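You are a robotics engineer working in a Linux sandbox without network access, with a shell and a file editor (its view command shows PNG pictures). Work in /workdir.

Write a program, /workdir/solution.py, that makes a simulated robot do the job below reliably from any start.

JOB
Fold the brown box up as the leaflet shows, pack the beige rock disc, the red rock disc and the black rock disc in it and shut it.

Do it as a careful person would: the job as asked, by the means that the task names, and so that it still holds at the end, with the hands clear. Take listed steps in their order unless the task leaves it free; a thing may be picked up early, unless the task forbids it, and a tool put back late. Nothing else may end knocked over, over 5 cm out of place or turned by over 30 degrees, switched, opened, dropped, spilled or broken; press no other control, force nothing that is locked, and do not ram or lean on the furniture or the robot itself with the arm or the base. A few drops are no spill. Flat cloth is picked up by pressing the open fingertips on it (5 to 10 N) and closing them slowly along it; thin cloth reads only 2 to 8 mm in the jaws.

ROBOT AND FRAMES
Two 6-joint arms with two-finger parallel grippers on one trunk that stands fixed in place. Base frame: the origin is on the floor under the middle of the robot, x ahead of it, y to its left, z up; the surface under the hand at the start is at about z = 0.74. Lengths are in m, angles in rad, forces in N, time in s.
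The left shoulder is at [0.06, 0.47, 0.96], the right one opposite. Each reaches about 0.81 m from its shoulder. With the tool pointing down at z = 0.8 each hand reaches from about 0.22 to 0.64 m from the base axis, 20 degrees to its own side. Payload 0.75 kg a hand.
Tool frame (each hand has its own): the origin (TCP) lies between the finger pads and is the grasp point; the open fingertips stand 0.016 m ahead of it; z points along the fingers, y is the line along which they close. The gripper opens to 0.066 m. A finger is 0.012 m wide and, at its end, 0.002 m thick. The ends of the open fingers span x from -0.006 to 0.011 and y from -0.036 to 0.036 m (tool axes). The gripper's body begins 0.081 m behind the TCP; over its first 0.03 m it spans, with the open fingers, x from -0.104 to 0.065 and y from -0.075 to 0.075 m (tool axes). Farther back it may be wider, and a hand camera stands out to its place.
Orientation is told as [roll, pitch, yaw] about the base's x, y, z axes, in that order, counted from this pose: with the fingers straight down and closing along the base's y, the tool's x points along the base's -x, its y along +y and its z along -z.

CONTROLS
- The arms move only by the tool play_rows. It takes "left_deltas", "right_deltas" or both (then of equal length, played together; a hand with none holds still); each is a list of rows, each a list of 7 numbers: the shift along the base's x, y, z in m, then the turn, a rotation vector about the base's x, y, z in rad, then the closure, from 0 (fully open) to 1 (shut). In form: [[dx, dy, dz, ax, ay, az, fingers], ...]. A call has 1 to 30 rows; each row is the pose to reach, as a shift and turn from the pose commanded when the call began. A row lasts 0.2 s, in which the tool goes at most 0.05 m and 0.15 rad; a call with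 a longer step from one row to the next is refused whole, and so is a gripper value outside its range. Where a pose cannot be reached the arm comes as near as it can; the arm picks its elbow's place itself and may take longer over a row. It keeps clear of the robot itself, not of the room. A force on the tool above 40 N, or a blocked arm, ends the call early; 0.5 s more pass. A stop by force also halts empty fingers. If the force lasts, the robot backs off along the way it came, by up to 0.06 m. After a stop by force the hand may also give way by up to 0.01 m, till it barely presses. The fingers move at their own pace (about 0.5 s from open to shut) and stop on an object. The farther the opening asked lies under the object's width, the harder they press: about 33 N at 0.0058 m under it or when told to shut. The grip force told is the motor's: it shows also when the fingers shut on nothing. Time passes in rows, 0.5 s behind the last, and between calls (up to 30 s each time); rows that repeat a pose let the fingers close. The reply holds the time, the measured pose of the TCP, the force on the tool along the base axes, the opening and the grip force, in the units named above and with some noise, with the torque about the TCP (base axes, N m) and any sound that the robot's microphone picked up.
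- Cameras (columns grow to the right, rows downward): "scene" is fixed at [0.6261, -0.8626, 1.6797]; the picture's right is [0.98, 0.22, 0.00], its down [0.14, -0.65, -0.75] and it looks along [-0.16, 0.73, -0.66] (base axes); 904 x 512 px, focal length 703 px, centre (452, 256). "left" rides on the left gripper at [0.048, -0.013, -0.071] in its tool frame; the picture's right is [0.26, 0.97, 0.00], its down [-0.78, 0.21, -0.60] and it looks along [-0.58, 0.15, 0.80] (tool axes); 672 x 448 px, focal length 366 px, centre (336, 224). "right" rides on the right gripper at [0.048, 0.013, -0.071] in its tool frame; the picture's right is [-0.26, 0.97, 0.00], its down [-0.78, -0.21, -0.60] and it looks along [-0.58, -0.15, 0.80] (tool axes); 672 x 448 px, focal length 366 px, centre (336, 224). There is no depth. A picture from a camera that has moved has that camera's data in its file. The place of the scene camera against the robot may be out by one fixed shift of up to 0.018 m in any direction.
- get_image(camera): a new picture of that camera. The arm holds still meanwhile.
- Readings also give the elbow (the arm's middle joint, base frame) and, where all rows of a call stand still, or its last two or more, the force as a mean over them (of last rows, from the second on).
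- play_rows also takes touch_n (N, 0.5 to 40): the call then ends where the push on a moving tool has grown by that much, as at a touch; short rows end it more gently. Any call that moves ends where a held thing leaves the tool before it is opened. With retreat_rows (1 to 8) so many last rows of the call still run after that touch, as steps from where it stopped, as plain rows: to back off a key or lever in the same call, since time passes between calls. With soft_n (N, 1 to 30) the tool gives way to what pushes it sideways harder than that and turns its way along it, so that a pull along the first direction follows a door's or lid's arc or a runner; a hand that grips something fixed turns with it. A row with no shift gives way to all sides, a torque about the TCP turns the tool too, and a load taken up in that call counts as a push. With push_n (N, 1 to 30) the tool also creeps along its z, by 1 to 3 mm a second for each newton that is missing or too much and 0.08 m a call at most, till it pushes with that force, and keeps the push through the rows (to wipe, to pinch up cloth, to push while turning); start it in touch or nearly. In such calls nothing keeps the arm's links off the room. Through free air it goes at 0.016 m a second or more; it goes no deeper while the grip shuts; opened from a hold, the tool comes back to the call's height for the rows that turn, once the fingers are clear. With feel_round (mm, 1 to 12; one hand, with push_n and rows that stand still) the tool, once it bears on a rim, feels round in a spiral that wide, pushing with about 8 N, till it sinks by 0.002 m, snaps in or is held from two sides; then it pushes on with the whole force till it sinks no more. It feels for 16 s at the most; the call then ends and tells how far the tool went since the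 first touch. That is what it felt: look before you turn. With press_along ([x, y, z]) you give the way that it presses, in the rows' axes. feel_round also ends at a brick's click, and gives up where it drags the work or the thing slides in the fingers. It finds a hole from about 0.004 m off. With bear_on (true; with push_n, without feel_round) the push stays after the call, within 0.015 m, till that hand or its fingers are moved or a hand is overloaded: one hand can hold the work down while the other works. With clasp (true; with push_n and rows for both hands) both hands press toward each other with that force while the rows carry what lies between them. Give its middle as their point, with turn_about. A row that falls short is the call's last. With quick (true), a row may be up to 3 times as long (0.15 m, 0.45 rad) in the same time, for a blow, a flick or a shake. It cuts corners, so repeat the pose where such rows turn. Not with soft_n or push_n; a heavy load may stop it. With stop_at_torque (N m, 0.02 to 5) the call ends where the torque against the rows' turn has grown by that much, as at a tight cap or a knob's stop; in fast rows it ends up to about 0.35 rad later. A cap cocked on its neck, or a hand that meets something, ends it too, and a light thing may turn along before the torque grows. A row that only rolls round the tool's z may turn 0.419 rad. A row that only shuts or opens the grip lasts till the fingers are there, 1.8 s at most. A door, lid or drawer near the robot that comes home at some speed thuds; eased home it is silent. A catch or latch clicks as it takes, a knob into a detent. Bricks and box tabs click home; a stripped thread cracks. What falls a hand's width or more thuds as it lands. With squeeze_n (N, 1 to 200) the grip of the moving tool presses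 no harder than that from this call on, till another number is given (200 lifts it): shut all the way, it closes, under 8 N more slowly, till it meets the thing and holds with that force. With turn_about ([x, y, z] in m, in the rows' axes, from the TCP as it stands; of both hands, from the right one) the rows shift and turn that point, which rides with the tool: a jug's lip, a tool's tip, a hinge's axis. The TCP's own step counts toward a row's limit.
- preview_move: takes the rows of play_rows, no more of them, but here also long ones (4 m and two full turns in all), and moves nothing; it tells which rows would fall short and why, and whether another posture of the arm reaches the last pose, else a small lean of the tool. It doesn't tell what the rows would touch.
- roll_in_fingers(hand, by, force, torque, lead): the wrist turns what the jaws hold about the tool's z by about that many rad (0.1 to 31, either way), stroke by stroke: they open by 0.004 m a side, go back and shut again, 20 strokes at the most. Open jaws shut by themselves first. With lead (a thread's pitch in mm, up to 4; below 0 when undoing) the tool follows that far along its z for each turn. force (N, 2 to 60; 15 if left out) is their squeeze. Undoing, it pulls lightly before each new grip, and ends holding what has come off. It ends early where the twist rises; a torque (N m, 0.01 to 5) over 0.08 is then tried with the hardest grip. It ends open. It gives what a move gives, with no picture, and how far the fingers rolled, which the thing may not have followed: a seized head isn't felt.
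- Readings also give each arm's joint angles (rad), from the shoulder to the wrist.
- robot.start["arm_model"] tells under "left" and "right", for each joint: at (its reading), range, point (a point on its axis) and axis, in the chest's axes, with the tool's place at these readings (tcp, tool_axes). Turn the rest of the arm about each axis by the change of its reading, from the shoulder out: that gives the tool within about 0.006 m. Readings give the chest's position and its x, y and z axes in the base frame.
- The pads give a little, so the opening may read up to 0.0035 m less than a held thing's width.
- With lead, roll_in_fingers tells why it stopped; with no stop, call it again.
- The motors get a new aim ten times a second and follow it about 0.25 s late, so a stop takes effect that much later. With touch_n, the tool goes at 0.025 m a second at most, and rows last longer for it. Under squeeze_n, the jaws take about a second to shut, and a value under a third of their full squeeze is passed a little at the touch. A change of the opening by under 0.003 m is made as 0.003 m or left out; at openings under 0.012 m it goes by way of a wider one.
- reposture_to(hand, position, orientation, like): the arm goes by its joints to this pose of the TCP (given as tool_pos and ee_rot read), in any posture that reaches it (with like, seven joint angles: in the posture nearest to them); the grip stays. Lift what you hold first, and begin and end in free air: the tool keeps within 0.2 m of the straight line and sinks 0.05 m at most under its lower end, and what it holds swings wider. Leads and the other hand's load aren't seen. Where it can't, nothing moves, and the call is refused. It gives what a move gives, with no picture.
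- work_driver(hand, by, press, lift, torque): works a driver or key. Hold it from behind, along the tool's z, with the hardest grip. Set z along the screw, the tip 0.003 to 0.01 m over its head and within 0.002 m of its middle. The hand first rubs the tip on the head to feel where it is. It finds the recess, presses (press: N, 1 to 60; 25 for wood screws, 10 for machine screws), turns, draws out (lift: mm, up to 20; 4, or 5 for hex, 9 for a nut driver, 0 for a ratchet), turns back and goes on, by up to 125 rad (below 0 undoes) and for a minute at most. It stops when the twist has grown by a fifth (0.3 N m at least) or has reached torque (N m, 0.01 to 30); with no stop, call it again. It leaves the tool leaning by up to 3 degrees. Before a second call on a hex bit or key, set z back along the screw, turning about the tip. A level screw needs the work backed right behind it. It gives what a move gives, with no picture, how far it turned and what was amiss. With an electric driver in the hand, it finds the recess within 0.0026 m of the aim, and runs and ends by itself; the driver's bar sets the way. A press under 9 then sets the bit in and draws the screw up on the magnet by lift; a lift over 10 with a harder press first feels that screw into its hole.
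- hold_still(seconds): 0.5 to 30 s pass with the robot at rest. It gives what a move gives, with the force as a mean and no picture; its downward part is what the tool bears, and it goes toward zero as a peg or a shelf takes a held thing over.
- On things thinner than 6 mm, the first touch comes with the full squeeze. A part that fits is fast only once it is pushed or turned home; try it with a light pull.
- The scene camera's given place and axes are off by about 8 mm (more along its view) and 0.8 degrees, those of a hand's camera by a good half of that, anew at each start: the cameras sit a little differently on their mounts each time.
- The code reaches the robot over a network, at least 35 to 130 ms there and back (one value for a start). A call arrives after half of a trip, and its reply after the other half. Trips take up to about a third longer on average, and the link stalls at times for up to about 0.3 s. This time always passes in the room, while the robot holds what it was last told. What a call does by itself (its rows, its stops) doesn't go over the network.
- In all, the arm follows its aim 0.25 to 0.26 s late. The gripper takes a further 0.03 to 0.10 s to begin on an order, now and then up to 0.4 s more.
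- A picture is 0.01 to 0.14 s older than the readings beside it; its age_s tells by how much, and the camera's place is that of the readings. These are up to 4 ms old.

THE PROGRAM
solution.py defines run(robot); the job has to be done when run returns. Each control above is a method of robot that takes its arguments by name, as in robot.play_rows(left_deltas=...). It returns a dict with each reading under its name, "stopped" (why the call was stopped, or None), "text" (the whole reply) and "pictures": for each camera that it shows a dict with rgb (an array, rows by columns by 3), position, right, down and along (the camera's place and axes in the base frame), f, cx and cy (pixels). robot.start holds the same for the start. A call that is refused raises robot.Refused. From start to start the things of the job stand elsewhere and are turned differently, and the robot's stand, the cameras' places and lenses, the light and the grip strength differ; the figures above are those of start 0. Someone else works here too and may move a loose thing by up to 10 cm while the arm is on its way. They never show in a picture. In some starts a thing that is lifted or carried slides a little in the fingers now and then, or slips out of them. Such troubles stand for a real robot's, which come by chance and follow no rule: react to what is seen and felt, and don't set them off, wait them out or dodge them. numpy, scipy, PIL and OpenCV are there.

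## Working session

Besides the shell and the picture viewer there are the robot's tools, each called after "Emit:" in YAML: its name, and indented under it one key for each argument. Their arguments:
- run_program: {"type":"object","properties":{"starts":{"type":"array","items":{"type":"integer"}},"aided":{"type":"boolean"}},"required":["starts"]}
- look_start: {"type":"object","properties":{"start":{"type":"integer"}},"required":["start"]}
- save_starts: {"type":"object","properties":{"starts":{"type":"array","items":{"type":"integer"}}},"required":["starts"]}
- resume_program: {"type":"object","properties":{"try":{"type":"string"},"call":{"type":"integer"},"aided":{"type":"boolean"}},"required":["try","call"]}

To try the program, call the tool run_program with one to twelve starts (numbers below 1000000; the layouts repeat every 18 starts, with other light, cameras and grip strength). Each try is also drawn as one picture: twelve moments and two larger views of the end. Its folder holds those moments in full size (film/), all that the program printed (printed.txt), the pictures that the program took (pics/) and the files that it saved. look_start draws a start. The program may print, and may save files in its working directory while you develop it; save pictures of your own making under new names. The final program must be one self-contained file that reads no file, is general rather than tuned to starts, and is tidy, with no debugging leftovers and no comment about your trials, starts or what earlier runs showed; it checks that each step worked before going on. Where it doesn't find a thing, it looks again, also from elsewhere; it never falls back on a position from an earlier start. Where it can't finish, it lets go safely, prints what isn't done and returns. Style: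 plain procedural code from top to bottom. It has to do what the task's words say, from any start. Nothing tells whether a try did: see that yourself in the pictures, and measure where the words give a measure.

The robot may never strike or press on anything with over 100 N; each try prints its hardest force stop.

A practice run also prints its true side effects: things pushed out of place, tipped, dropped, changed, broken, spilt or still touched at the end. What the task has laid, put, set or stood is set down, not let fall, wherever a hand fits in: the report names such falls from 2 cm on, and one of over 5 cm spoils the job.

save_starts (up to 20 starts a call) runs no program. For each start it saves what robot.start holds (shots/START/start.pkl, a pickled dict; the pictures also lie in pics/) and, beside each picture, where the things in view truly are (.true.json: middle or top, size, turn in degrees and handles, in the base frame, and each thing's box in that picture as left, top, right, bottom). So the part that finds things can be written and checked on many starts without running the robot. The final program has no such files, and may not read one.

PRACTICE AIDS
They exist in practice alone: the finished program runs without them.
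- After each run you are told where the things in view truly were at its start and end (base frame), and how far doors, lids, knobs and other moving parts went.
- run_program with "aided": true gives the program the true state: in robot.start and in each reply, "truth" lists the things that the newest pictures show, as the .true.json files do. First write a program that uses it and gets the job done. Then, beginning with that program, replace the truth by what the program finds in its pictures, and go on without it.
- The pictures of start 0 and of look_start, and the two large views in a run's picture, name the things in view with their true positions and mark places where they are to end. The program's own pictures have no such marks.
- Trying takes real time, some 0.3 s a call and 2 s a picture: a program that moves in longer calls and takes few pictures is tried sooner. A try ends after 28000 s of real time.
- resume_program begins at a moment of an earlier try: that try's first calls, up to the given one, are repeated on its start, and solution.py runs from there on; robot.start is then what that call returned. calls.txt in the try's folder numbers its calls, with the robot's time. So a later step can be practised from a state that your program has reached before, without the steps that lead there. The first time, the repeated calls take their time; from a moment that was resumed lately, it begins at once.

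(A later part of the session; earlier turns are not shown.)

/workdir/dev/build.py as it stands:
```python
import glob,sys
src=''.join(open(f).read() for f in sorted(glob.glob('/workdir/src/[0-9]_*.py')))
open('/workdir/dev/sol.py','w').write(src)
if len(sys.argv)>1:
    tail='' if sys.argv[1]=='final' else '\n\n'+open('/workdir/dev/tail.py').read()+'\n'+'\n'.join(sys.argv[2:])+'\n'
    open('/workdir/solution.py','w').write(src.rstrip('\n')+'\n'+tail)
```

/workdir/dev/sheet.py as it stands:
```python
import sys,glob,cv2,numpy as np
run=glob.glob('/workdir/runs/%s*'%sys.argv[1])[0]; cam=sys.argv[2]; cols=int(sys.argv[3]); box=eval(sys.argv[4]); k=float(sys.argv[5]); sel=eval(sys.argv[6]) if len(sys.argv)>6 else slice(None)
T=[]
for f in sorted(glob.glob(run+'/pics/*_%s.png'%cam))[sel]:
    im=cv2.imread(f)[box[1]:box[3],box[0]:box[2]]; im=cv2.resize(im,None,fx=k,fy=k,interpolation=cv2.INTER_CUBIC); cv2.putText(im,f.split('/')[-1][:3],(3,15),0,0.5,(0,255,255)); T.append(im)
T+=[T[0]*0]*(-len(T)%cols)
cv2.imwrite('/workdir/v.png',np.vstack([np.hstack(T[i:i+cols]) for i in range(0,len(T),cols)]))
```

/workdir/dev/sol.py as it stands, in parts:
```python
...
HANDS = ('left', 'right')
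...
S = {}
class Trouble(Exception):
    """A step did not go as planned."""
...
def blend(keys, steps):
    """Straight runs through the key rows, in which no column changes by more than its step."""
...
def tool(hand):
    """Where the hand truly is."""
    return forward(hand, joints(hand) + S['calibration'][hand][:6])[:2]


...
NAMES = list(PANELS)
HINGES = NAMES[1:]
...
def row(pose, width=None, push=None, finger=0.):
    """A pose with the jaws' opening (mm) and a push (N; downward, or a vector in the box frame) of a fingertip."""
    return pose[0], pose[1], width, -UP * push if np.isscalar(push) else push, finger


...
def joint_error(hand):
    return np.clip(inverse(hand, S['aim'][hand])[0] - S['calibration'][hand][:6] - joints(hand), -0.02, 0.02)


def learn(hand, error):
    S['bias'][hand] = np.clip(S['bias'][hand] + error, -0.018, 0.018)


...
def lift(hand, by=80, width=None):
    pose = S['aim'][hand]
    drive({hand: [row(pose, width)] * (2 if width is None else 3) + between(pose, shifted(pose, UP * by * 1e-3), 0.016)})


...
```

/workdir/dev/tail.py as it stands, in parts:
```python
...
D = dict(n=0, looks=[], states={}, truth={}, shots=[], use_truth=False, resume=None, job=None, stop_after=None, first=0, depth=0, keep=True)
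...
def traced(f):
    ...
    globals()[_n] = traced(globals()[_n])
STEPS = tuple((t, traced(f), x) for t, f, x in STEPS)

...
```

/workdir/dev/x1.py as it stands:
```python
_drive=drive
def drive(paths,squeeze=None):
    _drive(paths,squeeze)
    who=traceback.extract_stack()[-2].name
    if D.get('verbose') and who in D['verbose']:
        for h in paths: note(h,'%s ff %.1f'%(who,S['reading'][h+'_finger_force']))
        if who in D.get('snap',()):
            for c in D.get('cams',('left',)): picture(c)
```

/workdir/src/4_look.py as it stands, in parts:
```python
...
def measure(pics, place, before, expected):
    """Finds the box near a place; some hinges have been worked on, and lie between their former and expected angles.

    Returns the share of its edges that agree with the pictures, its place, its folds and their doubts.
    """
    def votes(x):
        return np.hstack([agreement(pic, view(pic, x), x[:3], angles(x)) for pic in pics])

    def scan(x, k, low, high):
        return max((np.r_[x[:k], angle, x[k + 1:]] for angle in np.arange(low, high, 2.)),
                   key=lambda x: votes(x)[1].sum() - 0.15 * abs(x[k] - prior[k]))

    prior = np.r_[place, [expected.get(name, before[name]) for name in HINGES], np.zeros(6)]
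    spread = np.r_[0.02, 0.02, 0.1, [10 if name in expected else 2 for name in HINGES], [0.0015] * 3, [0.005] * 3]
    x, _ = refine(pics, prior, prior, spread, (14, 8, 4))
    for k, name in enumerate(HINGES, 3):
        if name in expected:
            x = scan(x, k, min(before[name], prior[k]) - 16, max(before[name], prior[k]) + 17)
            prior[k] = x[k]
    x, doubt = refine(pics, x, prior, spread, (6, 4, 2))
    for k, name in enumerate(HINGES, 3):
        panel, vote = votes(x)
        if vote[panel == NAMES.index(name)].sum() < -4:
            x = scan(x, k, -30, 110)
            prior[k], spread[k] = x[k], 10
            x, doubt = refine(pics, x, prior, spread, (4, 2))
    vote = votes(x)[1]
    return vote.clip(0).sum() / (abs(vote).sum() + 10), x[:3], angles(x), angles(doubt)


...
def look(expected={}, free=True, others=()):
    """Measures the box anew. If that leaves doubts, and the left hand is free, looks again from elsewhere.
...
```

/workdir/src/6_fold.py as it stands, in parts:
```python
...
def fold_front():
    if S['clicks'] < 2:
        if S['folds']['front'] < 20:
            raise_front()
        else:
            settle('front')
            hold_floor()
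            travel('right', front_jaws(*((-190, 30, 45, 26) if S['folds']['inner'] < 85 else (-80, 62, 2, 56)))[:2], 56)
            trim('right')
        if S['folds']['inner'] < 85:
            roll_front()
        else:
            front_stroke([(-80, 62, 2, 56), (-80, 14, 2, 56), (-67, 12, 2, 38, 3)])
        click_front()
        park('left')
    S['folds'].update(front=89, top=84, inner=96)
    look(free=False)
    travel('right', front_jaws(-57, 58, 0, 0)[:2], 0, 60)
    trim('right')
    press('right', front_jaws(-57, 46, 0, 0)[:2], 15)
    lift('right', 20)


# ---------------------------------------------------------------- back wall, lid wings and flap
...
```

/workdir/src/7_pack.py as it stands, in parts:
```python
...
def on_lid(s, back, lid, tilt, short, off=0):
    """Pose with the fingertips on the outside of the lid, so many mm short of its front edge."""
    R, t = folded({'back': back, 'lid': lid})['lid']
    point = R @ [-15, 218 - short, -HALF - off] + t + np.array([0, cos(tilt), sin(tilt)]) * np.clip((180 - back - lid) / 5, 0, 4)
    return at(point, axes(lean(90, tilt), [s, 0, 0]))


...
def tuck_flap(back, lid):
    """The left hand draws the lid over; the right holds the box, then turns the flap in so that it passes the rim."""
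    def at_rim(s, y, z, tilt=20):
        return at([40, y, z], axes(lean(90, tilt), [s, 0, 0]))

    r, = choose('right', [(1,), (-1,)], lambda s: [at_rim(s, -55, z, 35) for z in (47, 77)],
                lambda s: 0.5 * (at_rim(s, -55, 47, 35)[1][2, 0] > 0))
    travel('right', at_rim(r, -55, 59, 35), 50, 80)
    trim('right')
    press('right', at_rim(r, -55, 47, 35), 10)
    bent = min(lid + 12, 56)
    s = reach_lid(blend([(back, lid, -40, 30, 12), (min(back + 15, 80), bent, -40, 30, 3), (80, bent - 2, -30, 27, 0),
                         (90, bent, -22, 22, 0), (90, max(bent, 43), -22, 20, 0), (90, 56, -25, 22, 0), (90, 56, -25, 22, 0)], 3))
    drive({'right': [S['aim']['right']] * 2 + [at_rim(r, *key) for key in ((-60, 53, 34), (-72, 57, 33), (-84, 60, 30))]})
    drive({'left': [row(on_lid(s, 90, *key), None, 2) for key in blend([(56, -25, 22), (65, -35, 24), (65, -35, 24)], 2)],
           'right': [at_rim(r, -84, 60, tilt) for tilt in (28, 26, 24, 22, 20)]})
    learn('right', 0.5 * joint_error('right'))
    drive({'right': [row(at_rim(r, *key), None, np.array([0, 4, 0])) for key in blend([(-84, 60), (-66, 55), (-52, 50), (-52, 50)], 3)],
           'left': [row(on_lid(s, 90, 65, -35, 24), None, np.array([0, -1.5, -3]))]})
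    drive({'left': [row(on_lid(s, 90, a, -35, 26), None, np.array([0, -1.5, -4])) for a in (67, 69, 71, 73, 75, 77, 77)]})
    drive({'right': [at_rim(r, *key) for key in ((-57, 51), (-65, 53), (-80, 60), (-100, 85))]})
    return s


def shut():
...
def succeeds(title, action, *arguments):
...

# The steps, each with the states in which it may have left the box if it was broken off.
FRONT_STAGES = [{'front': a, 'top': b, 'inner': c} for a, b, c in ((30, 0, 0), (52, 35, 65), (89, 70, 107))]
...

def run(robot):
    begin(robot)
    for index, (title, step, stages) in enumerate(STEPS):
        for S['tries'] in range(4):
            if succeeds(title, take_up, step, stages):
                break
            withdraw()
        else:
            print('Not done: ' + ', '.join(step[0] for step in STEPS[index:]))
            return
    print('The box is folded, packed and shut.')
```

Emit:
resume_program:
  try: "100_start22"
  call: 132
  aided: true

```text
start 22: the program ran to its end; ended at 322 s after 33 calls; force stops 0; side effects: disc box inner is still touched; picture: runs/102_start22/film.png
truly, at the start (base frame, m): brown box middle [0.318, 0.087, 0.741], turned -33.0 degrees; rock disc middle [0.495, -0.156, 0.753], turned -60.0 degrees; brown box inside top [0.319, 0.089, 0.743], turned -33.0 degrees; rock disc middle [0.552, -0.099, 0.753], turned -45.0 degrees; rock disc middle [0.608, -0.042, 0.753], turned -30.0 degrees; brown box right front ear middle [0.369, -0.049, 0.741], turned to -0.0 degrees (shut 90.0, open 0.0); brown box inner wall middle [0.245, -0.023, 0.741], turned to 0.0 degrees (shut 90.0, open 0.0); brown box wall top middle [0.258, -0.003, 0.741], turned to -0.0 degrees (shut 90.0, open 0.0); brown box back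 wall middle [0.364, 0.157, 0.741], turned to -0.0 degrees (shut 90.0, open 0.0); brown box front wall middle [0.272, 0.018, 0.741], turned to -0.0 degrees (shut 90.0, open 0.0); brown box left side middle [0.219, 0.153, 0.741], turned to 0.0 degrees (shut 90.0, open 0.0); brown box left back ear middle [0.265, 0.221, 0.741], turned to 0.0 degrees (shut 90.0, open 0.0); brown box right side middle [0.417, 0.022, 0.741], turned to 0.0 degrees (shut 90.0, open 0.0); brown box lid middle [0.407, 0.222, 0.741], turned to -0.0 degrees (shut 90.0, open 0.0); brown box right back ear middle [0.462, 0.091, 0.741], turned to 0.0 degrees (shut 90.0, open 0.0); brown box left front ear middle [0.172, 0.081, 0.741], turned to -0.0 degrees (shut 90.0, open 0.0)
truly, at the end (base frame, m): brown box middle [0.372, 0.164, 0.742], turned -21.0 degrees; rock disc middle [0.495, -0.156, 0.753], turned -60.0 degrees; brown box inside top [0.373, 0.166, 0.743], turned -21.0 degrees; rock disc middle [0.552, -0.099, 0.753], turned -45.0 degrees; rock disc middle [0.608, -0.042, 0.753], turned -30.0 degrees; brown box inner wall middle [0.325, 0.04, 0.741], turned to 0.2 degrees (shut 90.0, open 0.0); brown box wall top middle [0.334, 0.063, 0.741], turned to -0.1 degrees (shut 90.0, open 0.0); brown box front wall middle [0.343, 0.086, 0.742], turned to -0.0 degrees (shut 90.0, open 0.0); brown box right side middle [0.478, 0.124, 0.756], turned to 40.8 degrees (shut 90.0, open 0.0); brown box right front ear middle [0.447, 0.044, 0.756], turned to 0.0 degrees (shut 90.0, open 0.0); brown box right back ear middle [0.507, 0.201, 0.756], turned to 0.2 degrees (shut 90.0, open 0.0); brown box left front ear middle [0.246, 0.121, 0.762], turned to -0.9 degrees (shut 90.0, open 0.0); brown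 box back wall middle [0.402, 0.242, 0.742], turned to -0.0 degrees (shut 90.0, open 0.0); brown box left side middle [0.277, 0.201, 0.762], turned to 74.1 degrees (shut 90.0, open 0.0); brown box right lid wing middle [0.531, 0.279, 0.742], turned to 0.0 degrees (shut 90.0, open 0.0); brown box lid middle [0.43, 0.315, 0.742], turned to 0.0 degrees (shut 90.0, open 0.0)
truly, parts that move: brown box right front ear turns from 90 (shut) to 0 (open) degrees: -0 at the start, -0 to -0 on the way, 0 at the end; brown box inner wall turns from 90 (shut) to 0 (open) degrees: 0 at the start, 0 to 0.2 on the way, 0.2 at the end; brown box wall top turns from 90 (shut) to 0 (open) degrees: -0 at the start, -0.2 to -0 on the way, -0.1 at the end; brown box back wall turns from 90 (shut) to 0 (open) degrees: -0 at the start, -0 to -0 on the way, -0 at the end; brown box front wall turns from 90 (shut) to 0 (open) degrees: -0 at the start, -0 to -0 on the way, -0 at the end; brown box left side turns from 90 (shut) to 0 (open) degrees: 0 at the start, 0 to 74.1 on the way, 74.1 at the end; brown box left back ear turns from 90 (shut) to 0 (open) degrees: 0 at the start, -0.9 to 0 on the way, -0.9 at the end; brown box right side turns from 90 (shut) to 0 (open) degrees: 0 at the start, 0 to 82.1 on the way, 40.8 at the end
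132 t=262 bite_side('right',)
      . 137 press ff 0.0 left [143.3   0.3  -1.5] [79.4  0.3  1.8] w 64.0 F [-4.9  0.2 25.6] err [-0.4  0.2 -0.7]
      . 138 bite_side ff 12.0 left [139.1   0.5   0.1] [81.9  0.6  2.6] w 57.3 F [ 3.1 -2.  12.5] err [1.1 0.5 0.4]
      . 139 bite_side ff 0.1 left [117.7   2.9  29.9] [81.4  2.5  3.1] w 45.1 F [ 7.6 -3.3 12.3] err [-1.2  2.6 -3.4]
      . 140 bite_side ff 1.1 left [141.6   1.5  21.4] [78.8  1.7  2.8] w 65.5 F [-9.5  2.5 11.3] err [-0.7  1.6 -0.6]
    143 look moved [-4.2  1.5  1.3] err [ 2.4 -0.3  0.1] right 12, left 74 cpu 0.7
143 t=284 bite_side('right',)
      . 148 press ff 1.5 left [142.8   0.4   2.6] [76.9  0.6  1.8] w 65.9 F [-4.3  1.8 26.1] err [-2.4  0.5 -1. ]
      . 149 bite_side ff 6.0 left [138.    0.8   3. ] [76.9  0.9  2.1] w 61.1 F [ 1.6 -0.5 14.8] err [-2.3  0.9 -0.6]
      . 150 bite_side ff 4.3 left [119.1   0.1  34.4] [77.1  0.1  3.4] w 52.2 F [ 5.2 -1.8 15.6] err [-2.4  0.1 -0.9]
      . 151 bite_side ff 0.8 left [140.4  -1.1  13. ] [76.3 -0.6  2. ] w 65.1 F [-7.7  3.2  7.4] err [-3.2 -0.9 -1.4]
    154 look moved [-0.3  0.4  0. ] err [2.1 0.  0.1] right 27 cpu 0.6
154 t=303 bite_side('right',)
      . 159 press ff 0.4 left [142.9   0.1   3.6] [78.1  0.1  2.1] w 64.8 F [-2.2  1.1 24.8] err [ 1.1  0.2 -0.4]
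      . 160 bite_side ff 6.3 left [133.3   0.3   2.9] [79.3  0.3  1.9] w 54.0 F [-1.7  0.7 10.7] err [-0.5  0.3 -0.8]
      . 161 bite_side ff 0.1 left [108.5   2.9  26.1] [77.2  2.2  3. ] w 38.9 F [ 6.1 -1.2 11.9] err [-1.4  2.5 -3.1]
      . 162 bite_side ff 1.3 left [135.6   1.6  13.6] [74.4  1.7  2.6] w 62.2 F [-9.2  3.9  6.3] err [-1.6  1.6 -0.6]
    165 look moved [-4.7  0.9  1.6] err [ 2.6 -0.1 -0.1] right 41 cpu 0.6
END calls 165 t 321.9
```

```bash
cd /workdir; sed -n '55,200p' runs/090_start19/printed.txt | cut -c1-260; echo; sed -n '66,200p' runs/090_start24/printed.txt | cut -c1-260
```

```text
    250 look moved [-0.   0.3  0. ] err [1.9 3.4 0.2]  cpu 0.4
250 t=513 fold_front()
250 t=513 raise_front()
251 t=513 carry([0.325, 0.06, -26.002],)
      grip left 1.9 [-1.1 -0.7 -0.7]
    258 look moved [-0.3  0.1 -0.2] err [ 1.9  3.5 -0.1] left 91 cpu 0.4
    268 look moved [-1.   4.4 -0. ] err [ 0.5  6.  -0.2] top 2, front 3 cpu 0.4
268 t=548 hold('left', (-10, 24), [(-80, 25)], 34, 14)
    277 look moved [ 2.7 -4.  -0.2] err [2.1 2.4 0. ] front 29(-5) cpu 0.9
277 t=569 roll_front()
282 t=594 click_front()
      >> 285 play_rows None ['heard: click, click']
    290 look moved [1.8 0.3 0.7] err [2.9 3.7 0.7] top 81(+3), inner 98, front 89, right 92, left front ear 90 cpu 0.4
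    296 look moved [ 0.2 -0.4 -0. ] err [3.1 3.3 0.7] top 95(-10), inner 84(+12) cpu 0.4
296 t=620 fold_back()
297 t=620 take_front()
      grip right 8.4 [ 0.  -0.4 -3.9]
301 t=627 raise_lid()
      grip left 1.9 [ 1.  -0.6 -2.3]
    321 look moved [1.6 0.  0.2] err [2.1 2.5 0.2] inner 86(+10), top 95(-10), left wing 68, back 44, left back ear 88(-3) cpu 1.3
321 t=679 tuck_wing('left', 168)
      >> 323 play_rows stopped in row 19 (left hand): the held thing left the tool; the commanded pose is now the measured one []
    326 look moved [ 3.8  0.3 -2.1] err [2.9 2.  0.4] inner 86(+9), top 95(-11), left wing 93(-3), back 39, lid 29(-3) cpu 0.6
    329 look moved [1.4 6.3 0.5] err [2.7 2.7 0.5] top 93(-10), inner 86(+9) cpu 0.4
    331 look moved [0.1 0.2 0. ] err [2.7 2.9 0.5] top 93(-10), inner 86(+9) cpu 0.4
331 t=697 fold_lid()
335 t=704 carry([0.315, 0.095, -26.002],)
      grip left 1.9 [-0.9 -0.7 -0.6]
    344 look moved [1.1 1.4 0.1] err [2.8 3.4 0.6] top 93(-10), inner 86(+9) cpu 0.4
346 t=725 hold('right', (30, 4), [(112, 31)], 64, 20)
351 t=734 take_wing('right',)
      grip left 1.9 [-1.7 -0.4 -1.5]
    362 look moved [ 0.1 -0.7  0.5] err [2.9 2.9 0.8] inner 85(+9), top 94(-11), back 43, right wing 60, flap -4 cpu 1.1
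362 t=757 tuck_wing('right', 168)
    370 look moved [-0.4  0.2 -0.2] err [2.9 3.2 0.4] inner 84(+10), top 95(-12), back 40, right wing 90 cpu 0.6
370 t=775 roll_flap(130,)
      grip left 1.9 [-0.3  0.2 -3.1]
    377 look moved [-0.8  0.2 -0.1] err [2.1 3.6 0.2] inner 84(+10), top 95(-12), flap 62, back 19, lid 24 cpu 1.2
    381 look moved [ 0.2 -0.2  0.1] err [2.3 3.4 0.3] top 95(-12), inner 84(+10), right 90 cpu 0.4
381 t=799 pack()
      spot beige scene (array([ 605.8, -211.6,  744. ]), array([ 395. , -151.1,    4. ]), array([2.8, 3.4]))
382 t=799 pack_disc('beige', [0.606, -0.212, 0.744])
      spot beige right (array([ 607.6, -211.2,  744. ]), array([ 396.5, -150. ,    4. ]), array([4.6, 3.8]))
      grip right 40.3 [2.5 0.8 2.5]
    390 look moved [-0.3 -0.  -0. ] err [2.  3.4 0.3] top 95(-12) cpu 0.4
      spot red scene (array([ 563.1, -143.7,  744. ]), array([ 327.4, -108.3,    4. ]), array([2.1, 4.3]))
394 t=819 pack_disc('red', [0.563, -0.144, 0.744])
      spot red right (array([ 565., -143.,  744.]), array([ 328.8, -106.8,    4. ]), array([4., 5.]))
      grip right 40.5 [0.9 0.9 0.8]
    402 look moved [-0.9  0.8 -0.3] err [2.1 3.3 0.1] top 95(-12) cpu 0.4
      spot black scene (array([520.8, -74.8, 744. ]), array([260.8, -63.4,   4. ]), array([2.8, 5.2]))
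406 t=837 pack_disc('black', [0.521, -0.075, 0.744])
      spot black right (array([521.6, -75.2, 744. ]), array([261.8, -63.4,   4. ]), array([3.6, 4.8]))
      grip right 40.5 [ 2.5 -0.4 -1.1]
    414 look moved [-0.3  0.3  0. ] err [1.8 3.6 0.1] top 95(-12) cpu 0.4
      spot beige scene None
      spot red scene None
      spot black scene None
    420 look moved [-1.9  1.3  0.3] err [1.9 3.9 0.2] top 95(-12) cpu 0.4
420 t=854 shut()
440 t=904 overlook('left', [0.312, 0.098, 0.74], np.float64(0.2571622292937703))
    443 look moved [-1.3 -0.8  0.6] err [1.8 3.8 0.4] lid 96(-4), top 95(-13), back 87, flap 84(+3), right back ear 89(+3), inner 84(+10) cpu 6.5 [0.98, 0.98, 0.86, 0.89, 0.98]
The box is folded, packed and shut.
END calls 444 t 917.0

261 t=521 carry([0.363, 0.06, -36.126],)
      grip left 1.9 [-0.1 -1.  -0.1]
    267 look moved [-0.6  0.1  0. ] err [ 7.4  0.3 -0.4] top -0(-16), inner 0(+12) cpu 1.0
    276 look moved [3.3 4.2 0.9] err [9.5 0.4 0.3] inner 1(+23), top 1(-17), front 2, left 90 cpu 0.9
276 t=554 hold('left', (-10, 24), [(-80, 25)], 34, 14)
    286 look moved [-1.7  0.9 -0.6] err [ 7.   0.9 -0.7] top 0(+5), front 29 cpu 1.6
286 t=582 roll_front()
291 t=606 click_front()
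      >> 294 play_rows None ['heard: click, click']
    299 look moved [-0.2 -1.3 -0.2] err [ 6.8  1.  -0.3] top 83, inner 96, front 89, right 92, left 91 cpu 0.4
    307 look moved [ 0.1 -0.1  0. ] err [ 6.9  0.9 -0.3] top 93(-9), inner 86(+10) cpu 0.4
307 t=634 fold_back()
308 t=634 take_front()
      grip right 8.5 [-0.3  0.4  0.3]
314 t=642 raise_lid()
      grip left 1.9 [ 0.6 -1.  -1.9]
    334 look moved [ 1.2 -0.3 -0. ] err [ 6.9  0.3 -0.5] inner 87(+9), top 94(-10), right back ear 87, left wing 69, back 44, lid 24 cpu 1.2
334 t=693 tuck_wing('left', 168)
    342 look moved [ 2.3 -0.3 -1.7] err [ 6.6  0.6 -0.5] top 94(-10), left wing 91, lid 27, back 40, inner 87(+8) cpu 0.6
    345 look moved [-0.  -0.1  0. ] err [ 6.5  0.7 -0.5] top 92(-9), inner 87(+8) cpu 0.4
    347 look moved [ 0.1 -0.   0. ] err [ 6.6  0.7 -0.4] top 92(-9), inner 87(+8) cpu 0.4
347 t=713 fold_lid()
349 t=718 carry([0.355, 0.1, -22.002],)
      grip left 1.9 [-0.3 -0.1 -0.2]
    356 look moved [-1.1  0.2 -0.2] err [ 7.   0.2 -0.3] top 92(-108), inner 87(+8) cpu 0.9
358 t=737 hold('right', (30, 4), [(112, 31)], 64, 20)
363 t=746 take_wing('right',)
      grip left 1.9 [0.1 0.1 1.4]
    372 look moved [-0.9 -0.8  0.3] err [ 7.   0.5 -0.2] inner 86(+25), top 93(-109), back 38, right wing 60 cpu 1.7
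372 t=767 tuck_wing('right', 168)
    380 look moved [-0.5 -0.5  0.2] err [ 7.   0.3 -0.1] inner 86(+26), front 89(+9), top 93(-109), right wing 91, lid 26 cpu 0.7
380 t=784 roll_flap(130,)
      grip left 1.9 [-0.3  0.5 -2.3]
    389 look moved [ 0.2 -0.1  0.1] err [ 7.2  0.4 -0.1] inner 86(+26), front 89(+9), top 93(-109), right 90, flap 62, right back ear 85, back 19, lid 24 cpu 1.2
    393 look moved [-0.1 -0.3  0. ] err [ 7.1  0.3 -0.2] top 93(-109), inner 86(-90), front 89(+8) cpu 1.0
393 t=810 pack()
      spot beige scene None
394 t=810 overlook('right', [0.353, 0.098, 0.74], 0.3)
      spot beige right (array([564.2,  23.3, 744. ]), array([224.2,   8. ,   4. ]), array([6.2, 0.3]))
396 t=814 pack_disc('beige', [0.564, 0.023, 0.744])
      spot beige right None
      spot beige scene (array([563.9,  22.2, 744. ]), array([224.4,   6.8,   4. ]), array([ 5.9, -0.8]))
400 t=822 pack_disc('beige', [0.564, 0.022, 0.744])
      spot beige right (array([567.1,  22.8, 744. ]), array([227.1,   8.5,   4. ]), array([ 9.1, -0.2]))
      grip right 40.2 [2.6 1.7 2.9]
    408 look moved [ 0.   0.1 -0. ] err [ 7.2  0.4 -0.3] top 93(-109), front 89(+8) cpu 0.4
      spot red scene None
412 t=839 overlook('right', [0.353, 0.099, 0.74], 0.3)
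      spot red right None
414 t=843 overlook('right', [0.5, -0.1, 0.74], 0.3)
      spot red right (array([594. , -50.6, 744. ]), array([279.2, -49.7,   4. ]), array([7. , 1.4]))
416 t=845 pack_disc('red', [0.594, -0.051, 0.744])
      spot red right (array([594.4, -51.2, 744. ]), array([279.8, -50.2,   4. ]), array([7.4, 0.8]))
      grip right 40.6 [-0.  1. -1.]
    424 look moved [-3.5  0.1 -1. ] err [ 7.1  0.4 -0.3] top 93(-109), inner 86(-90), front 89(+8) cpu 0.4
      spot black scene (array([ 619.8, -127.3,  744. ]), array([ 336.7, -104.3,    4. ]), array([ 3.8, -1.3]))
428 t=861 pack_disc('black', [0.62, -0.127, 0.744])
      spot black right (array([ 623., -127.,  744.]), array([ 339.5, -102.8,    4. ]), array([ 7., -1.]))
      grip right 40.5 [3.2 0.3 1. ]
    436 look moved [ 0.3 -0.2  0.1] err [ 7.2  0.4 -0.1] top 93(-109), inner 86(-89), front 89(+7) cpu 0.4
      spot beige scene (array([310., 134., 744.]), array([-50.2,  17.7,   4. ]), array([4., 3.]))
      spot red scene None
      spot black scene (array([355.7, 108.3, 744. ]), array([ 1.9, 11.5,  4. ]), array([9.7, 0.3]))
    442 look moved [ 0.3  0.1 -0. ] err [ 7.3  0.3 -0.3] top 93(-108), inner 86(-89), front 89(+7) cpu 0.4
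442 t=879 shut()
      >> 457 play_rows stopped in row 6 (left hand): the force on the tool passed its limit at 40 N (the readings are from after the stop); the commanded pose is now the measured one []
Trouble while shutting the box: stopped in row 6 (left hand): the force on the tool passed its limit at 40 N (the readings are from after the stop); the commanded pose is now the measured one
457 t=913 withdraw()
468 t=931 overlook('left', [0.37, 0.147, 0.74], np.float64(0.31996682662700193))
    471 look moved [ 9.5 -5.1  2.5] err [ 7.1 -0.3 -0.7] lid 45, left back ear 89, back 49, top 95(-110), inner 84(+22), front 89(+7) cpu 11.5 [0.9, 0.94, 0.94, 0.93, 0.72]
471 t=934 shut()
      >> 487 play_rows stopped in row 6 (left hand): the force on the tool passed its limit at 40 N (the readings are from after the stop); the commanded pose is now the measured one []
Trouble while shutting the box: stopped in row 6 (left hand): the force on the tool passed its limit at 40 N (the readings are from after the stop); the commanded pose is now the measured one
487 t=979 withdraw()
498 t=998 overlook('left', [0.386, 0.166, 0.74], np.float64(0.34874182801936965))
    501 look moved [ 9.6 -4.2  3.2] err [ 6.  -1.7 -1. ] top 95(-110), inner 84(+22), front 89(+6) cpu 5.8
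501 t=1001 shut()
502 t=1001 carry([0.345, 0.105, -24.002],)
      grip left 1.9 [-0.5  0.3 -0.8]
    509 look moved [2.  3.  0.4] err [ 7.   0.6 -0.7] top 95(-98), inner 84(-18), front 89(+5), back 43 cpu 3.8 [0.86, 0.91, 0.82]
      >> 525 play_rows stopped in row 5 (left hand): the force on the tool passed its limit at 40 N (the readings are from after the stop); the commanded pose is now the measured one []
Trouble while shutting the box: stopped in row 5 (left hand): the force on the tool passed its limit at 40 N (the readings are from after the stop); the commanded pose is now the measured one
525 t=1059 withdraw()
536 t=1077 overlook('left', [0.378, 0.18, 0.74], np.float64(0.3498901099628464))
    539 look moved [ 8.2 -1.4  2.6] err [ 6.9  0.3 -0.5] back 49, top 95(-99), inner 84(+11) cpu 7.1 [0.94, 0.94, 0.95, 0.85, 0.82]
539 t=1080 shut()
      >> 555 play_rows stopped in row 6 (left hand): the force on the tool passed its limit at 40 N (the readings are from after the stop); the commanded pose is now the measured one []
Trouble while shutting the box: stopped in row 6 (left hand): the force on the tool passed its limit at 40 N (the readings are from after the stop); the commanded pose is now the measured one
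555 t=1120 withdraw()
Not done: shutting the box
END calls 566 t 1138.2
```

```bash
cd /workdir; python3 - <<'EOF'
p='src/4_look.py'; s=open(p).read()
s=s.replace("""    spread = np.r_[0.02, 0.02, 0.1, [10 if name in expected else 2 for name in HINGES], [0.0015] * 3, [0.005] * 3]
""","""    spread = np.r_[0.02, 0.02, 0.1, [10 if name in expected else 2 if name in S['loose'] else 0.01 for name in HINGES],
                   [0.0015] * 3, [0.005] * 3]
""")
s=s.replace("        if vote[panel == NAMES.index(name)].sum() < -4:","        if name in S['loose'] and vote[panel == NAMES.index(name)].sum() < -4:")
open(p,'w').write(s)
p='src/6_fold.py'; s=open(p).read()
s=s.replace("""    S['folds'].update(front=89, top=84, inner=96)
    look(free=False)
""","""    S['folds'].update({'left': 90, 'right': 90, 'left front ear': 90, 'right front ear': 90, 'front': 89, 'top': 84, 'inner': 96})
    S['loose'] = []
    look(free=False)
""")
s=s.replace("""    lift('right', 20)
""","""    lift('right', 20)
    S['folds'].update(top=94, inner=85)
""")
open(p,'w').write(s)
p='src/7_pack.py'; s=open(p).read()
a=s.index("# The steps, each"); b=s.index("def run(robot)")
s=s[:a]+'''# The steps, each with the hinges that it may move and the states in which it may leave them if it is broken off.
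SIDE_HINGES = [name for name in HINGES if name in HANDS or 'ear' in name]
LID_HINGES = ['back', 'lid', 'flap', 'left wing', 'right wing']
FRONT_STAGES = [{'front': a, 'top': b, 'inner': c} for a, b, c in ((30, 0, 0), (52, 35, 65), (89, 70, 107))]
BACK_STAGES = [{'back': a, 'lid': b} for a, b in ((20, 0), (45, 0), (43, 25))]
LID_STAGES = [{'back': a, 'lid': b, 'flap': c} for a, b, c in ((45, 30, 62), (55, 50, 62), (85, 68, 62), (88, 91, 87))]
STEPS = (('finding the blank', survey, [], []),
         ('folding the sides', fold_sides, SIDE_HINGES, []),
         ('folding the ears', fold_ears, SIDE_HINGES, []),
         ('folding the front wall', fold_front, SIDE_HINGES + ['front'], FRONT_STAGES),
         ('folding the back wall', fold_back, LID_HINGES, BACK_STAGES),
         ('folding the wings and the flap', fold_lid, LID_HINGES, []),
         ('packing the discs', pack, LID_HINGES, []),
         ('shutting the box', shut, LID_HINGES, LID_STAGES))


def take_up(step, loose, stages):
    S['loose'] = loose
    if loose:
        look(free=S['tries'] > 0, others=stages if S['tries'] else [])
    step()


'''+s[b:]
s=s.replace("for index, (title, step, stages) in enumerate(STEPS):","for index, (title, *step) in enumerate(STEPS):").replace("succeeds(title, take_up, step, stages)","succeeds(title, take_up, *step)")
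s=s.replace("', '.join(step[0] for step in STEPS[index:])","', '.join(undone[0] for undone in STEPS[index:])")
open(p,'w').write(s)
p='dev/tail.py'; s=open(p).read()
s=s.replace("STEPS = tuple((t, traced(f), x) for t, f, x in STEPS)","STEPS = tuple((t, traced(f), *x) for t, f, *x in STEPS)")
open(p,'w').write(s)
EOF
cat > dev/x1a.py <<'EOF'
D['resume']=('090_start24',442)
def job():
    S['loose']=LID_HINGES; S['folds'].update({'left': 90, 'right': 90, 'left front ear': 90, 'right front ear': 90, 'front': 89, 'top': 94, 'inner': 85})
    look()
    D['verbose']=('tuck_flap','reach_lid','shut'); D['snap']=D['verbose']; D['cams']=('scene','right')
    shut()
D['job']=job
EOF
python3 dev/build.py dev "$(cat dev/x1.py dev/x1a.py)"
```

```text
(no output)
```

Emit:
resume_program:
  try: "090_start24"
  call: 442
  aided: true

```text
start 24: the program ran to its end; ended at 912 s after 29 calls; force stops 1, the hardest at 40 N; side effects: disc box lid is still touched; picture: runs/103_start24/film.png
truly, at the start (base frame, m): brown box middle [0.382, 0.22, 0.741], turned -46.0 degrees; rock disc middle [0.558, 0.023, 0.753], turned -174.0 degrees; brown box inside top [0.383, 0.222, 0.743], turned -46.0 degrees; rock disc middle [0.587, -0.052, 0.753], turned -159.0 degrees; rock disc middle [0.616, -0.126, 0.753], turned -144.0 degrees; brown box back wall middle [0.442, 0.278, 0.741], turned to -0.0 degrees (shut 90.0, open 0.0); brown box front wall middle [0.322, 0.163, 0.741], turned to -0.0 degrees (shut 90.0, open 0.0); brown box right side middle [0.464, 0.135, 0.741], turned to 0.0 degrees (shut 90.0, open 0.0); brown box right back ear middle [0.523, 0.193, 0.741], turned to 0.0 degrees (shut 90.0, open 0.0); brown box wall top middle [0.304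, 0.146, 0.741], turned to -0.0 degrees (shut 90.0, open 0.0); brown box left side middle [0.3, 0.306, 0.741], turned to 0.0 degrees (shut 90.0, open 0.0); brown box right front ear middle [0.402, 0.076, 0.741], turned to -0.0 degrees (shut 90.0, open 0.0); brown box lid middle [0.498, 0.332, 0.741], turned to -0.0 degrees (shut 90.0, open 0.0); brown box left back ear middle [0.36, 0.363, 0.741], turned to 0.0 degrees (shut 90.0, open 0.0); brown box inner wall middle [0.286, 0.129, 0.741], turned to 0.0 degrees (shut 90.0, open 0.0); brown box left front ear middle [0.239, 0.246, 0.741], turned to -0.0 degrees (shut 90.0, open 0.0)
truly, at the end (base frame, m): brown box middle [0.35, 0.093, 0.741], turned -19.0 degrees; rock disc middle [0.405, 0.095, 0.752], turned -126.0 degrees; brown box lid middle [0.354, 0.103, 0.801], turned to 77.6 degrees (shut 90.0, open 0.0); brown box lid flap middle [0.335, 0.046, 0.802], turned to 86.5 degrees (shut 90.0, open 0.0); brown box wall top middle [0.331, 0.037, 0.784], turned to 92.6 degrees (shut 90.0, open 0.0); brown box front wall middle [0.33, 0.034, 0.763], turned to 89.3 degrees (shut 90.0, open 0.0); brown box left lid wing middle [0.265, 0.126, 0.787], turned to 90.0 degrees (shut 90.0, open 0.0); brown box back wall middle [0.371, 0.153, 0.763], turned to 85.0 degrees (shut 90.0, open 0.0); brown box left side middle [0.259, 0.124, 0.763], turned to 91.0 degrees (shut 90.0, open 0.0); brown box right lid wing middle [0.439, 0.067, 0.787], turned to 90.2 degrees (shut 90.0, open 0.0); brown box right back ear middle [0.438, 0.125, 0.763], turned to 89.1 degrees (shut 90.0, open 0.0); brown box right side middle [0.442, 0.061, 0.763], turned to 89.3 degrees (shut 90.0, open 0.0); disc tray middle [0.586, -0.052,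 0.744], turned -159.0 degrees
truly, parts that move: brown box back wall turns from 90 (shut) to 0 (open) degrees: -0 at the start, -0.6 to 90.6 on the way, 85 at the end; brown box front wall turns from 90 (shut) to 0 (open) degrees: -0 at the start, -2.2 to 91 on the way, 89.3 at the end; brown box right side turns from 90 (shut) to 0 (open) degrees: 0 at the start, 0 to 160 on the way, 89.3 at the end; brown box right back ear turns from 90 (shut) to 0 (open) degrees: 0 at the start, -68.4 to 150.5 on the way, 89.1 at the end; brown box wall top turns from 90 (shut) to 0 (open) degrees: -0 at the start, -0.3 to 98.8 on the way, 92.6 at the end; brown box left side turns from 90 (shut) to 0 (open) degrees: 0 at the start, 0 to 153.4 on the way, 91 at the end; brown box right front ear turns from 90 (shut) to 0 (open) degrees: -0 at the start, -68.2 to 146.4 on the way, 89.5 at the end; brown box lid turns from 90 (shut) to 0 (open) degrees: -0 at the start, -0.2 to 77.6 on the way, 77.6 at the end
    444 look moved [-1.  -0.1  0.4] err [ 7.1  0.4 -0.3] top 87(+7), inner 92(-7), front 89, left back ear 92, back 19, right back ear 85, right 89, left 91, right front ear 90, lid 23, right wing 91 cpu 0.4
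      . 453 reach_lid ff 0.1 left [-37.7  -9.7  96.7] [12.2 -9.6 96.9] w 49.9 F [0.8 1.8 5.2] err [2.2 0.2 1.9]
      . 456 tuck_flap ff 0.1 right [ 15.  -82.7  60. ] [ 64.3 -82.6  60.1] w 49.3 F [ 0.6  5.4 -3.2] err [-0.3  1.3 -0. ]
      . 459 tuck_flap ff 0.0 left [-38.6 -15.4  80.5] [ 11.3 -15.5  80.8] w 49.9 F [0.9 0.2 2.7] err [ 1.4  0.1 -0.5]
      . 459 tuck_flap ff 0.0 right [ 15.7 -85.1  60.5] [ 65.  -84.7  60.3] w 49.3 F [-1.2 -7.3  0.8] err [ 0.4 -0.9  0.4]
      . 462 tuck_flap ff 0.1 right [ 14.1 -48.   54.8] [ 63.4 -47.5  54.9] w 49.3 F [ -0.2 -10.4   2. ] err [-1.3  3.9  4.8]
      . 462 tuck_flap ff 0.6 left [-41.9 -16.9  77.6] [  8.  -17.   77.6] w 49.9 F [0.3 0.5 1.7] err [-1.9 -1.4 -3.5]
      . 465 tuck_flap ff 0.1 left [-36.3 -18.4  76.9] [ 12.7 -18.4  77.3] w 49.0 F [-15.   12.7  25.5] err [ 3.1  2.9 13. ]
      . 468 tuck_flap ff 0.0 right [  14.  -100.3   86.5] [  63.3 -100.2   86.6] w 49.3 F [ 1.7  6.5 -2.4] err [-1.3 -0.3  1.6]
      >> 471 play_rows stopped in row 5 (left hand): the force on the tool passed its limit at 40 N (the readings are from after the stop); the commanded pose is now the measured one []
TROUBLE stopped in row 5 (left hand): the force on the tool passed its limit at 40 N (the readings are from after the stop); the commanded pose is now the measured one
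END calls 471 t 912.4
```

```bash
cd /workdir; ls runs/103_start24/pics | grep png | tr '\n' ' '; python3 dev/sheet.py 103 right 3 "(0,0,672,448)" 0.75; cp v.png v2.png; python3 dev/sheet.py 103 scene 4 "(330,130,560,310)" 1.7 "slice(1,None)"; python3 -c "
import cv2,numpy as np
a,b=cv2.imread('v.png'),cv2.imread('v2.png'); w=max(a.shape[1],b.shape[1]); f=lambda x:np.pad(x,((0,0),(0,w-x.shape[1]),(0,0))); cv2.imwrite('v.png',np.vstack([f(a),f(b)]))"
```

```text
496_left.png 497_scene.png 498_left.png 499_scene.png 508_scene.png 509_right.png 511_scene.png 512_right.png 514_scene.png 515_right.png 517_scene.png 518_right.png 520_scene.png 521_right.png 523_scene.png 524_right.png 
```

View /workdir/v.png

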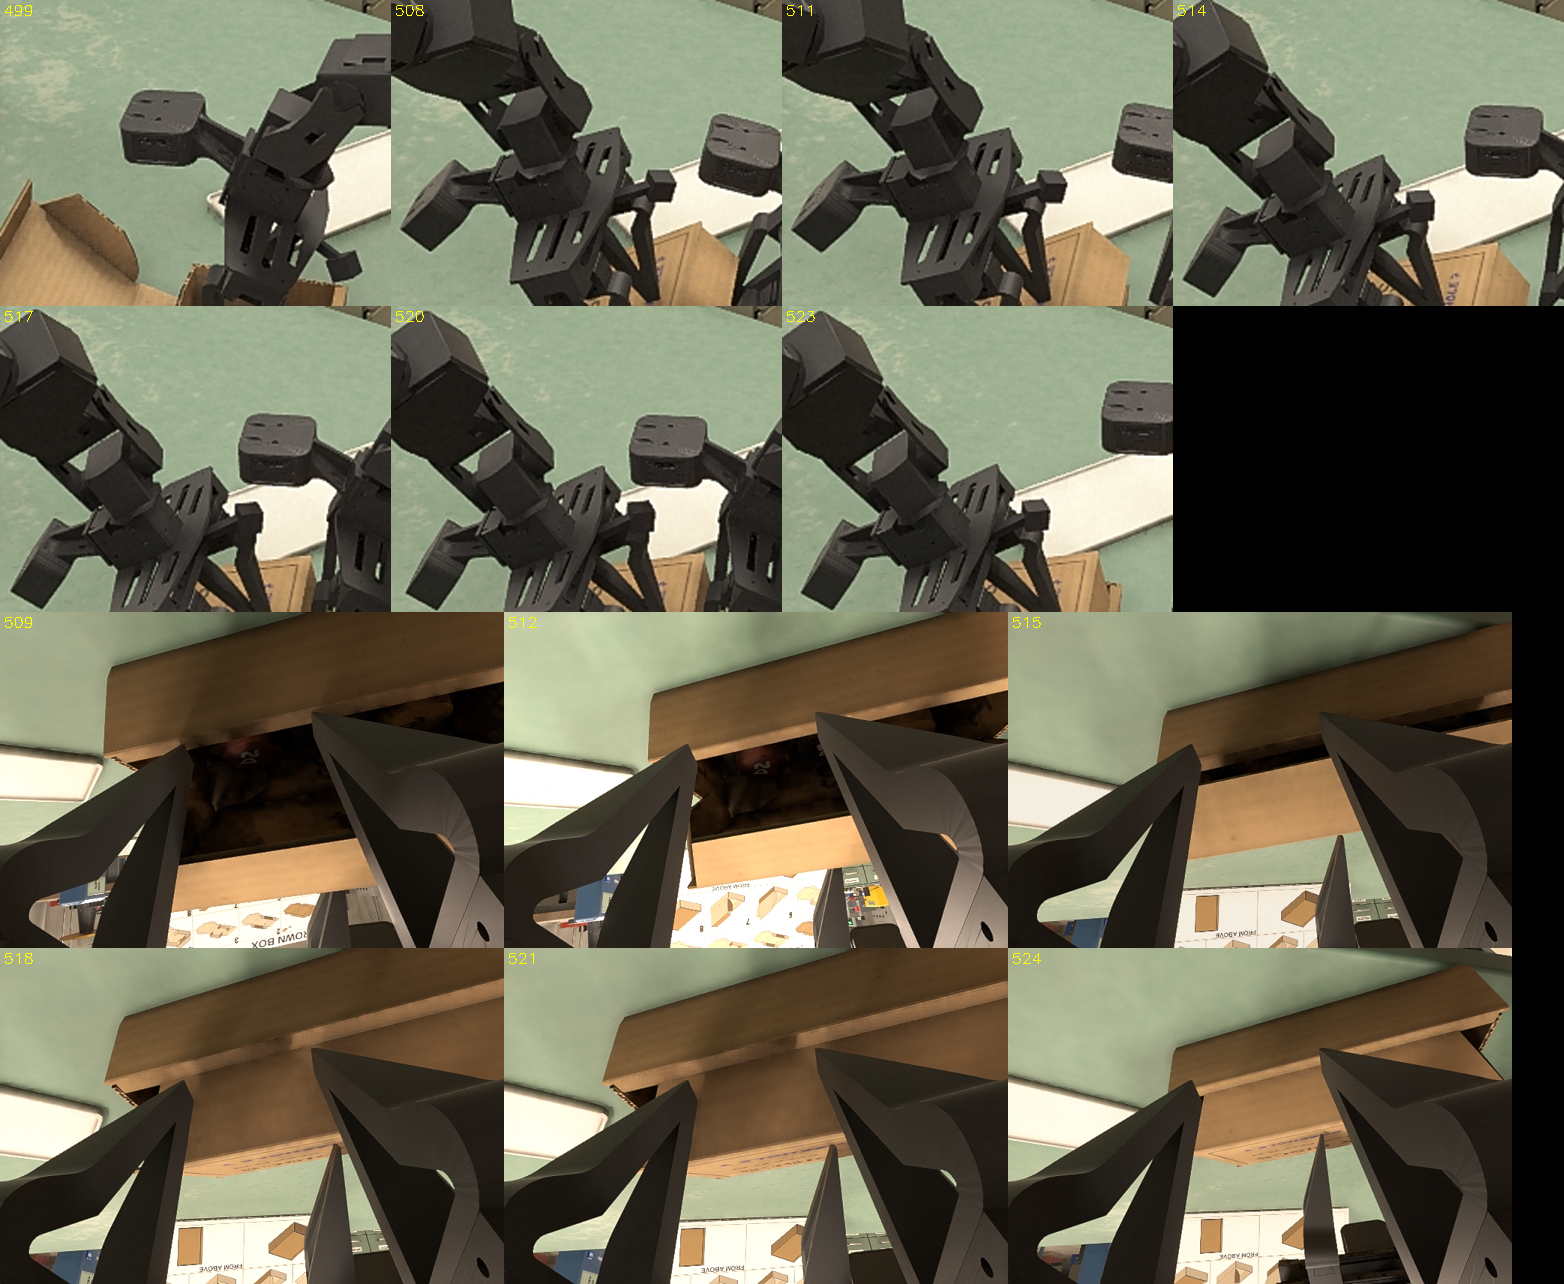

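```bash
cd /workdir; python3 - <<'EOF'
p='src/7_pack.py'; s=open(p).read()
a=s.index("    drive({'left': [row(on_lid(s, 90, *key), None, 2)"); b=s.index("    drive({'right': [at_rim(r, *key) for key in ((-57, 51)")
s=s[:a]+'''    drive({'left': [row(on_lid(s, 90, *key), None, 1) for key in blend([(56, -25, 22), (61, -35, 24), (61, -35, 24)], 2)],
           'right': [at_rim(r, -84, 60, tilt) for tilt in (28, 26, 24, 22, 20)]})
    learn('right', 0.5 * joint_error('right'))
    way_in = blend([(-84, 60), (-66, 57), (-52, 53), (-52, 53)], 3)
    for high, deep in ((61, -52), (57, -49), (53, -46)):
        drive({'right': [row(at_rim(r, *key), None, np.array([0, 4, 0])) for key in way_in + [(deep, 53)] * 4],
               'left': [row(on_lid(s, 90, high, -35, 24), None, 1)]})
        drive({'left': [row(on_lid(s, 90, a, -35, 26), None, np.array([0, -1.5, -3])) for a, in blend([[high], [77], [77]], 2)]})
        if tool('left')[0][2] < S['aim']['left'][0][2] + 0.007:
            break
        way_in = [(deep, 53)] * 3
    else:
        raise Trouble('the flap does not pass the rim')
'''+s[b:]
s=s.replace("((-57, 51), (-65, 53), (-80, 60), (-100, 85))","((-57, 54), (-65, 56), (-80, 62), (-100, 85))")
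open(p,'w').write(s)
EOF
sed -i "s/D\['cams'\]=('scene','right')/D['cams']=('right',)/" dev/x1a.py; python3 dev/build.py dev "$(cat dev/x1.py dev/x1a.py)"
```

```text
(no output)
```

Emit:
resume_program:
  try: "090_start24"
  call: 442
  aided: true

```text
start 24: the program ran to its end; ended at 943 s after 32 calls; force stops 0; side effects: none; picture: runs/104_start24/film.png
truly, at the start (base frame, m): brown box middle [0.382, 0.22, 0.741], turned -46.0 degrees; rock disc middle [0.558, 0.023, 0.753], turned -174.0 degrees; brown box inside top [0.383, 0.222, 0.743], turned -46.0 degrees; rock disc middle [0.587, -0.052, 0.753], turned -159.0 degrees; rock disc middle [0.616, -0.126, 0.753], turned -144.0 degrees; brown box back wall middle [0.442, 0.278, 0.741], turned to -0.0 degrees (shut 90.0, open 0.0); brown box front wall middle [0.322, 0.163, 0.741], turned to -0.0 degrees (shut 90.0, open 0.0); brown box right side middle [0.464, 0.135, 0.741], turned to 0.0 degrees (shut 90.0, open 0.0); brown box right back ear middle [0.523, 0.193, 0.741], turned to 0.0 degrees (shut 90.0, open 0.0); brown box wall top middle [0.304, 0.146, 0.741], turned to -0.0 degrees (shut 90.0, open 0.0); brown box left side middle [0.3, 0.306, 0.741], turned to 0.0 degrees (shut 90.0, open 0.0); brown box right front ear middle [0.402, 0.076, 0.741], turned to -0.0 degrees (shut 90.0, open 0.0); brown box lid middle [0.498, 0.332, 0.741], turned to -0.0 degrees (shut 90.0, open 0.0); brown box left back ear middle [0.36, 0.363, 0.741], turned to 0.0 degrees (shut 90.0, open 0.0); brown box inner wall middle [0.286, 0.129, 0.741], turned to 0.0 degrees (shut 90.0, open 0.0); brown box left front ear middle [0.239, 0.246, 0.741], turned to -0.0 degrees (shut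 90.0, open 0.0)
truly, at the end (base frame, m): brown box inside top [0.345, 0.102, 0.743], turned -21.0 degrees; brown box back wall middle [0.366, 0.159, 0.763], turned to 87.2 degrees (shut 90.0, open 0.0); brown box left lid wing middle [0.26, 0.137, 0.767], turned to 89.4 degrees (shut 90.0, open 0.0); brown box lid middle [0.347, 0.107, 0.782], turned to 94.8 degrees (shut 90.0, open 0.0); brown box left side middle [0.254, 0.134, 0.763], turned to 91.0 degrees (shut 90.0, open 0.0); brown box wall top middle [0.324, 0.045, 0.785], turned to 87.3 degrees (shut 90.0, open 0.0); brown box left front ear middle [0.259, 0.07, 0.763], turned to 89.6 degrees (shut 90.0, open 0.0); brown box right lid wing middle [0.432, 0.073, 0.767], turned to 89.5 degrees (shut 90.0, open 0.0); brown box lid flap middle [0.327, 0.053, 0.763], turned to 84.7 degrees (shut 90.0, open 0.0); brown box inner wall middle [0.325, 0.049, 0.764], turned to 91.7 degrees (shut 90.0, open 0.0); brown box right side middle [0.435, 0.066, 0.763], turned to 89.7 degrees (shut 90.0, open 0.0); brown box front wall middle [0.323, 0.042, 0.763], turned to 89.3 degrees (shut 90.0, open 0.0)
truly, parts that move: brown box back wall turns from 90 (shut) to 0 (open) degrees: -0 at the start, -0 to 90.6 on the way, 87.2 at the end; brown box front wall turns from 90 (shut) to 0 (open) degrees: -0 at the start, -0 to 89.3 on the way, 89.3 at the end; brown box right side turns from 90 (shut) to 0 (open) degrees: 0 at the start, 0 to 89.7 on the way, 89.7 at the end; brown box right back ear turns from 90 (shut) to 0 (open) degrees: 0 at the start, 0 to 89.3 on the way, 89.3 at the end; brown box wall top turns from 90 (shut) to 0 (open) degrees: -0 at the start, -0 to 87.3 on the way, 87.3 at the end;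 brown box left side turns from 90 (shut) to 0 (open) degrees: 0 at the start, 0 to 91 on the way, 91 at the end; brown box right front ear turns from 90 (shut) to 0 (open) degrees: -0 at the start, -0 to -0 on the way, -0 at the end; brown box lid turns from 90 (shut) to 0 (open) degrees: -0 at the start, -0 to 94.8 on the way, 94.8 at the end
    444 look moved [-0.9 -0.1  0.3] err [ 7.1  0.4 -0.3] top 87(+7), inner 92(-7), front 89, left back ear 92, back 19, right back ear 85, right 89, left 91, lid 23, right wing 91, left wing 90 cpu 0.4
      . 453 reach_lid ff 0.1 left [-38.   -8.7  96.2] [11.8 -8.9 96.1] w 49.8 F [-1.2  1.8  5.4] err [1.9 1.  1.2]
      . 455 tuck_flap ff 0.1 right [ 14.6 -82.7  60.2] [ 63.9 -82.7  60.2] w 49.3 F [ 2.2  6.3 -3.5] err [-0.7  1.3  0.2]
      . 457 tuck_flap ff 0.1 left [-37.3 -12.9  86.1] [ 12.5 -12.9  86.4] w 49.8 F [ 0.8 -0.   3. ] err [ 2.5 -0.2 -0.4]
      . 457 tuck_flap ff 0.0 right [ 15.4 -83.9  61.2] [ 64.7 -83.7  61.1] w 49.3 F [-1.  -7.2  1.1] err [0.1 0.1 1.2]
      . 459 tuck_flap ff 0.1 right [ 14.8 -53.3  50.5] [ 64.1 -52.7  50.5] w 49.3 F [ -0.5 -12.4  -3.2] err [-0.5 -0.9 -2.5]
      . 459 tuck_flap ff 0.1 left [-34.7  -8.4  86.3] [14.9 -7.8 86.4] w 49.6 F [0.2 2.7 7. ] err [ 5.   4.7 -0.3]
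      . 461 tuck_flap ff 0.1 left [-40.5 -21.3  61.8] [  9.4 -21.6  61.5] w 49.9 F [-4.8  2.9  3.8] err [-0.4 -0.3 -2.2]
      . 463 tuck_flap ff 0.1 right [ 14.4 -98.6  86.6] [ 63.7 -98.4  86.5] w 49.3 F [ 0.6  7.5 -2.3] err [-0.9  1.4  1.5]
      . 465 shut ff 0.1 left [-39.6 -25.2  45.7] [  9.9 -25.7  45.6] w 49.5 F [-6.6  3.5 11.6] err [ 0.3  0.3 -0.1]
470 t=929 overlook('left', [0.349, 0.098, 0.74], np.float64(0.2571622292937703))
    473 look moved [2.9 1.7 1.3] err [ 7.4 -0.1 -0.3] lid 95(-3), top 87(+7), back 87, flap 85(+5), inner 92(-7), right back ear 89(-4), left front ear 90 cpu 8.4 [0.97, 0.87, 0.88, 0.89, 0.97]
END calls 474 t 942.9
```

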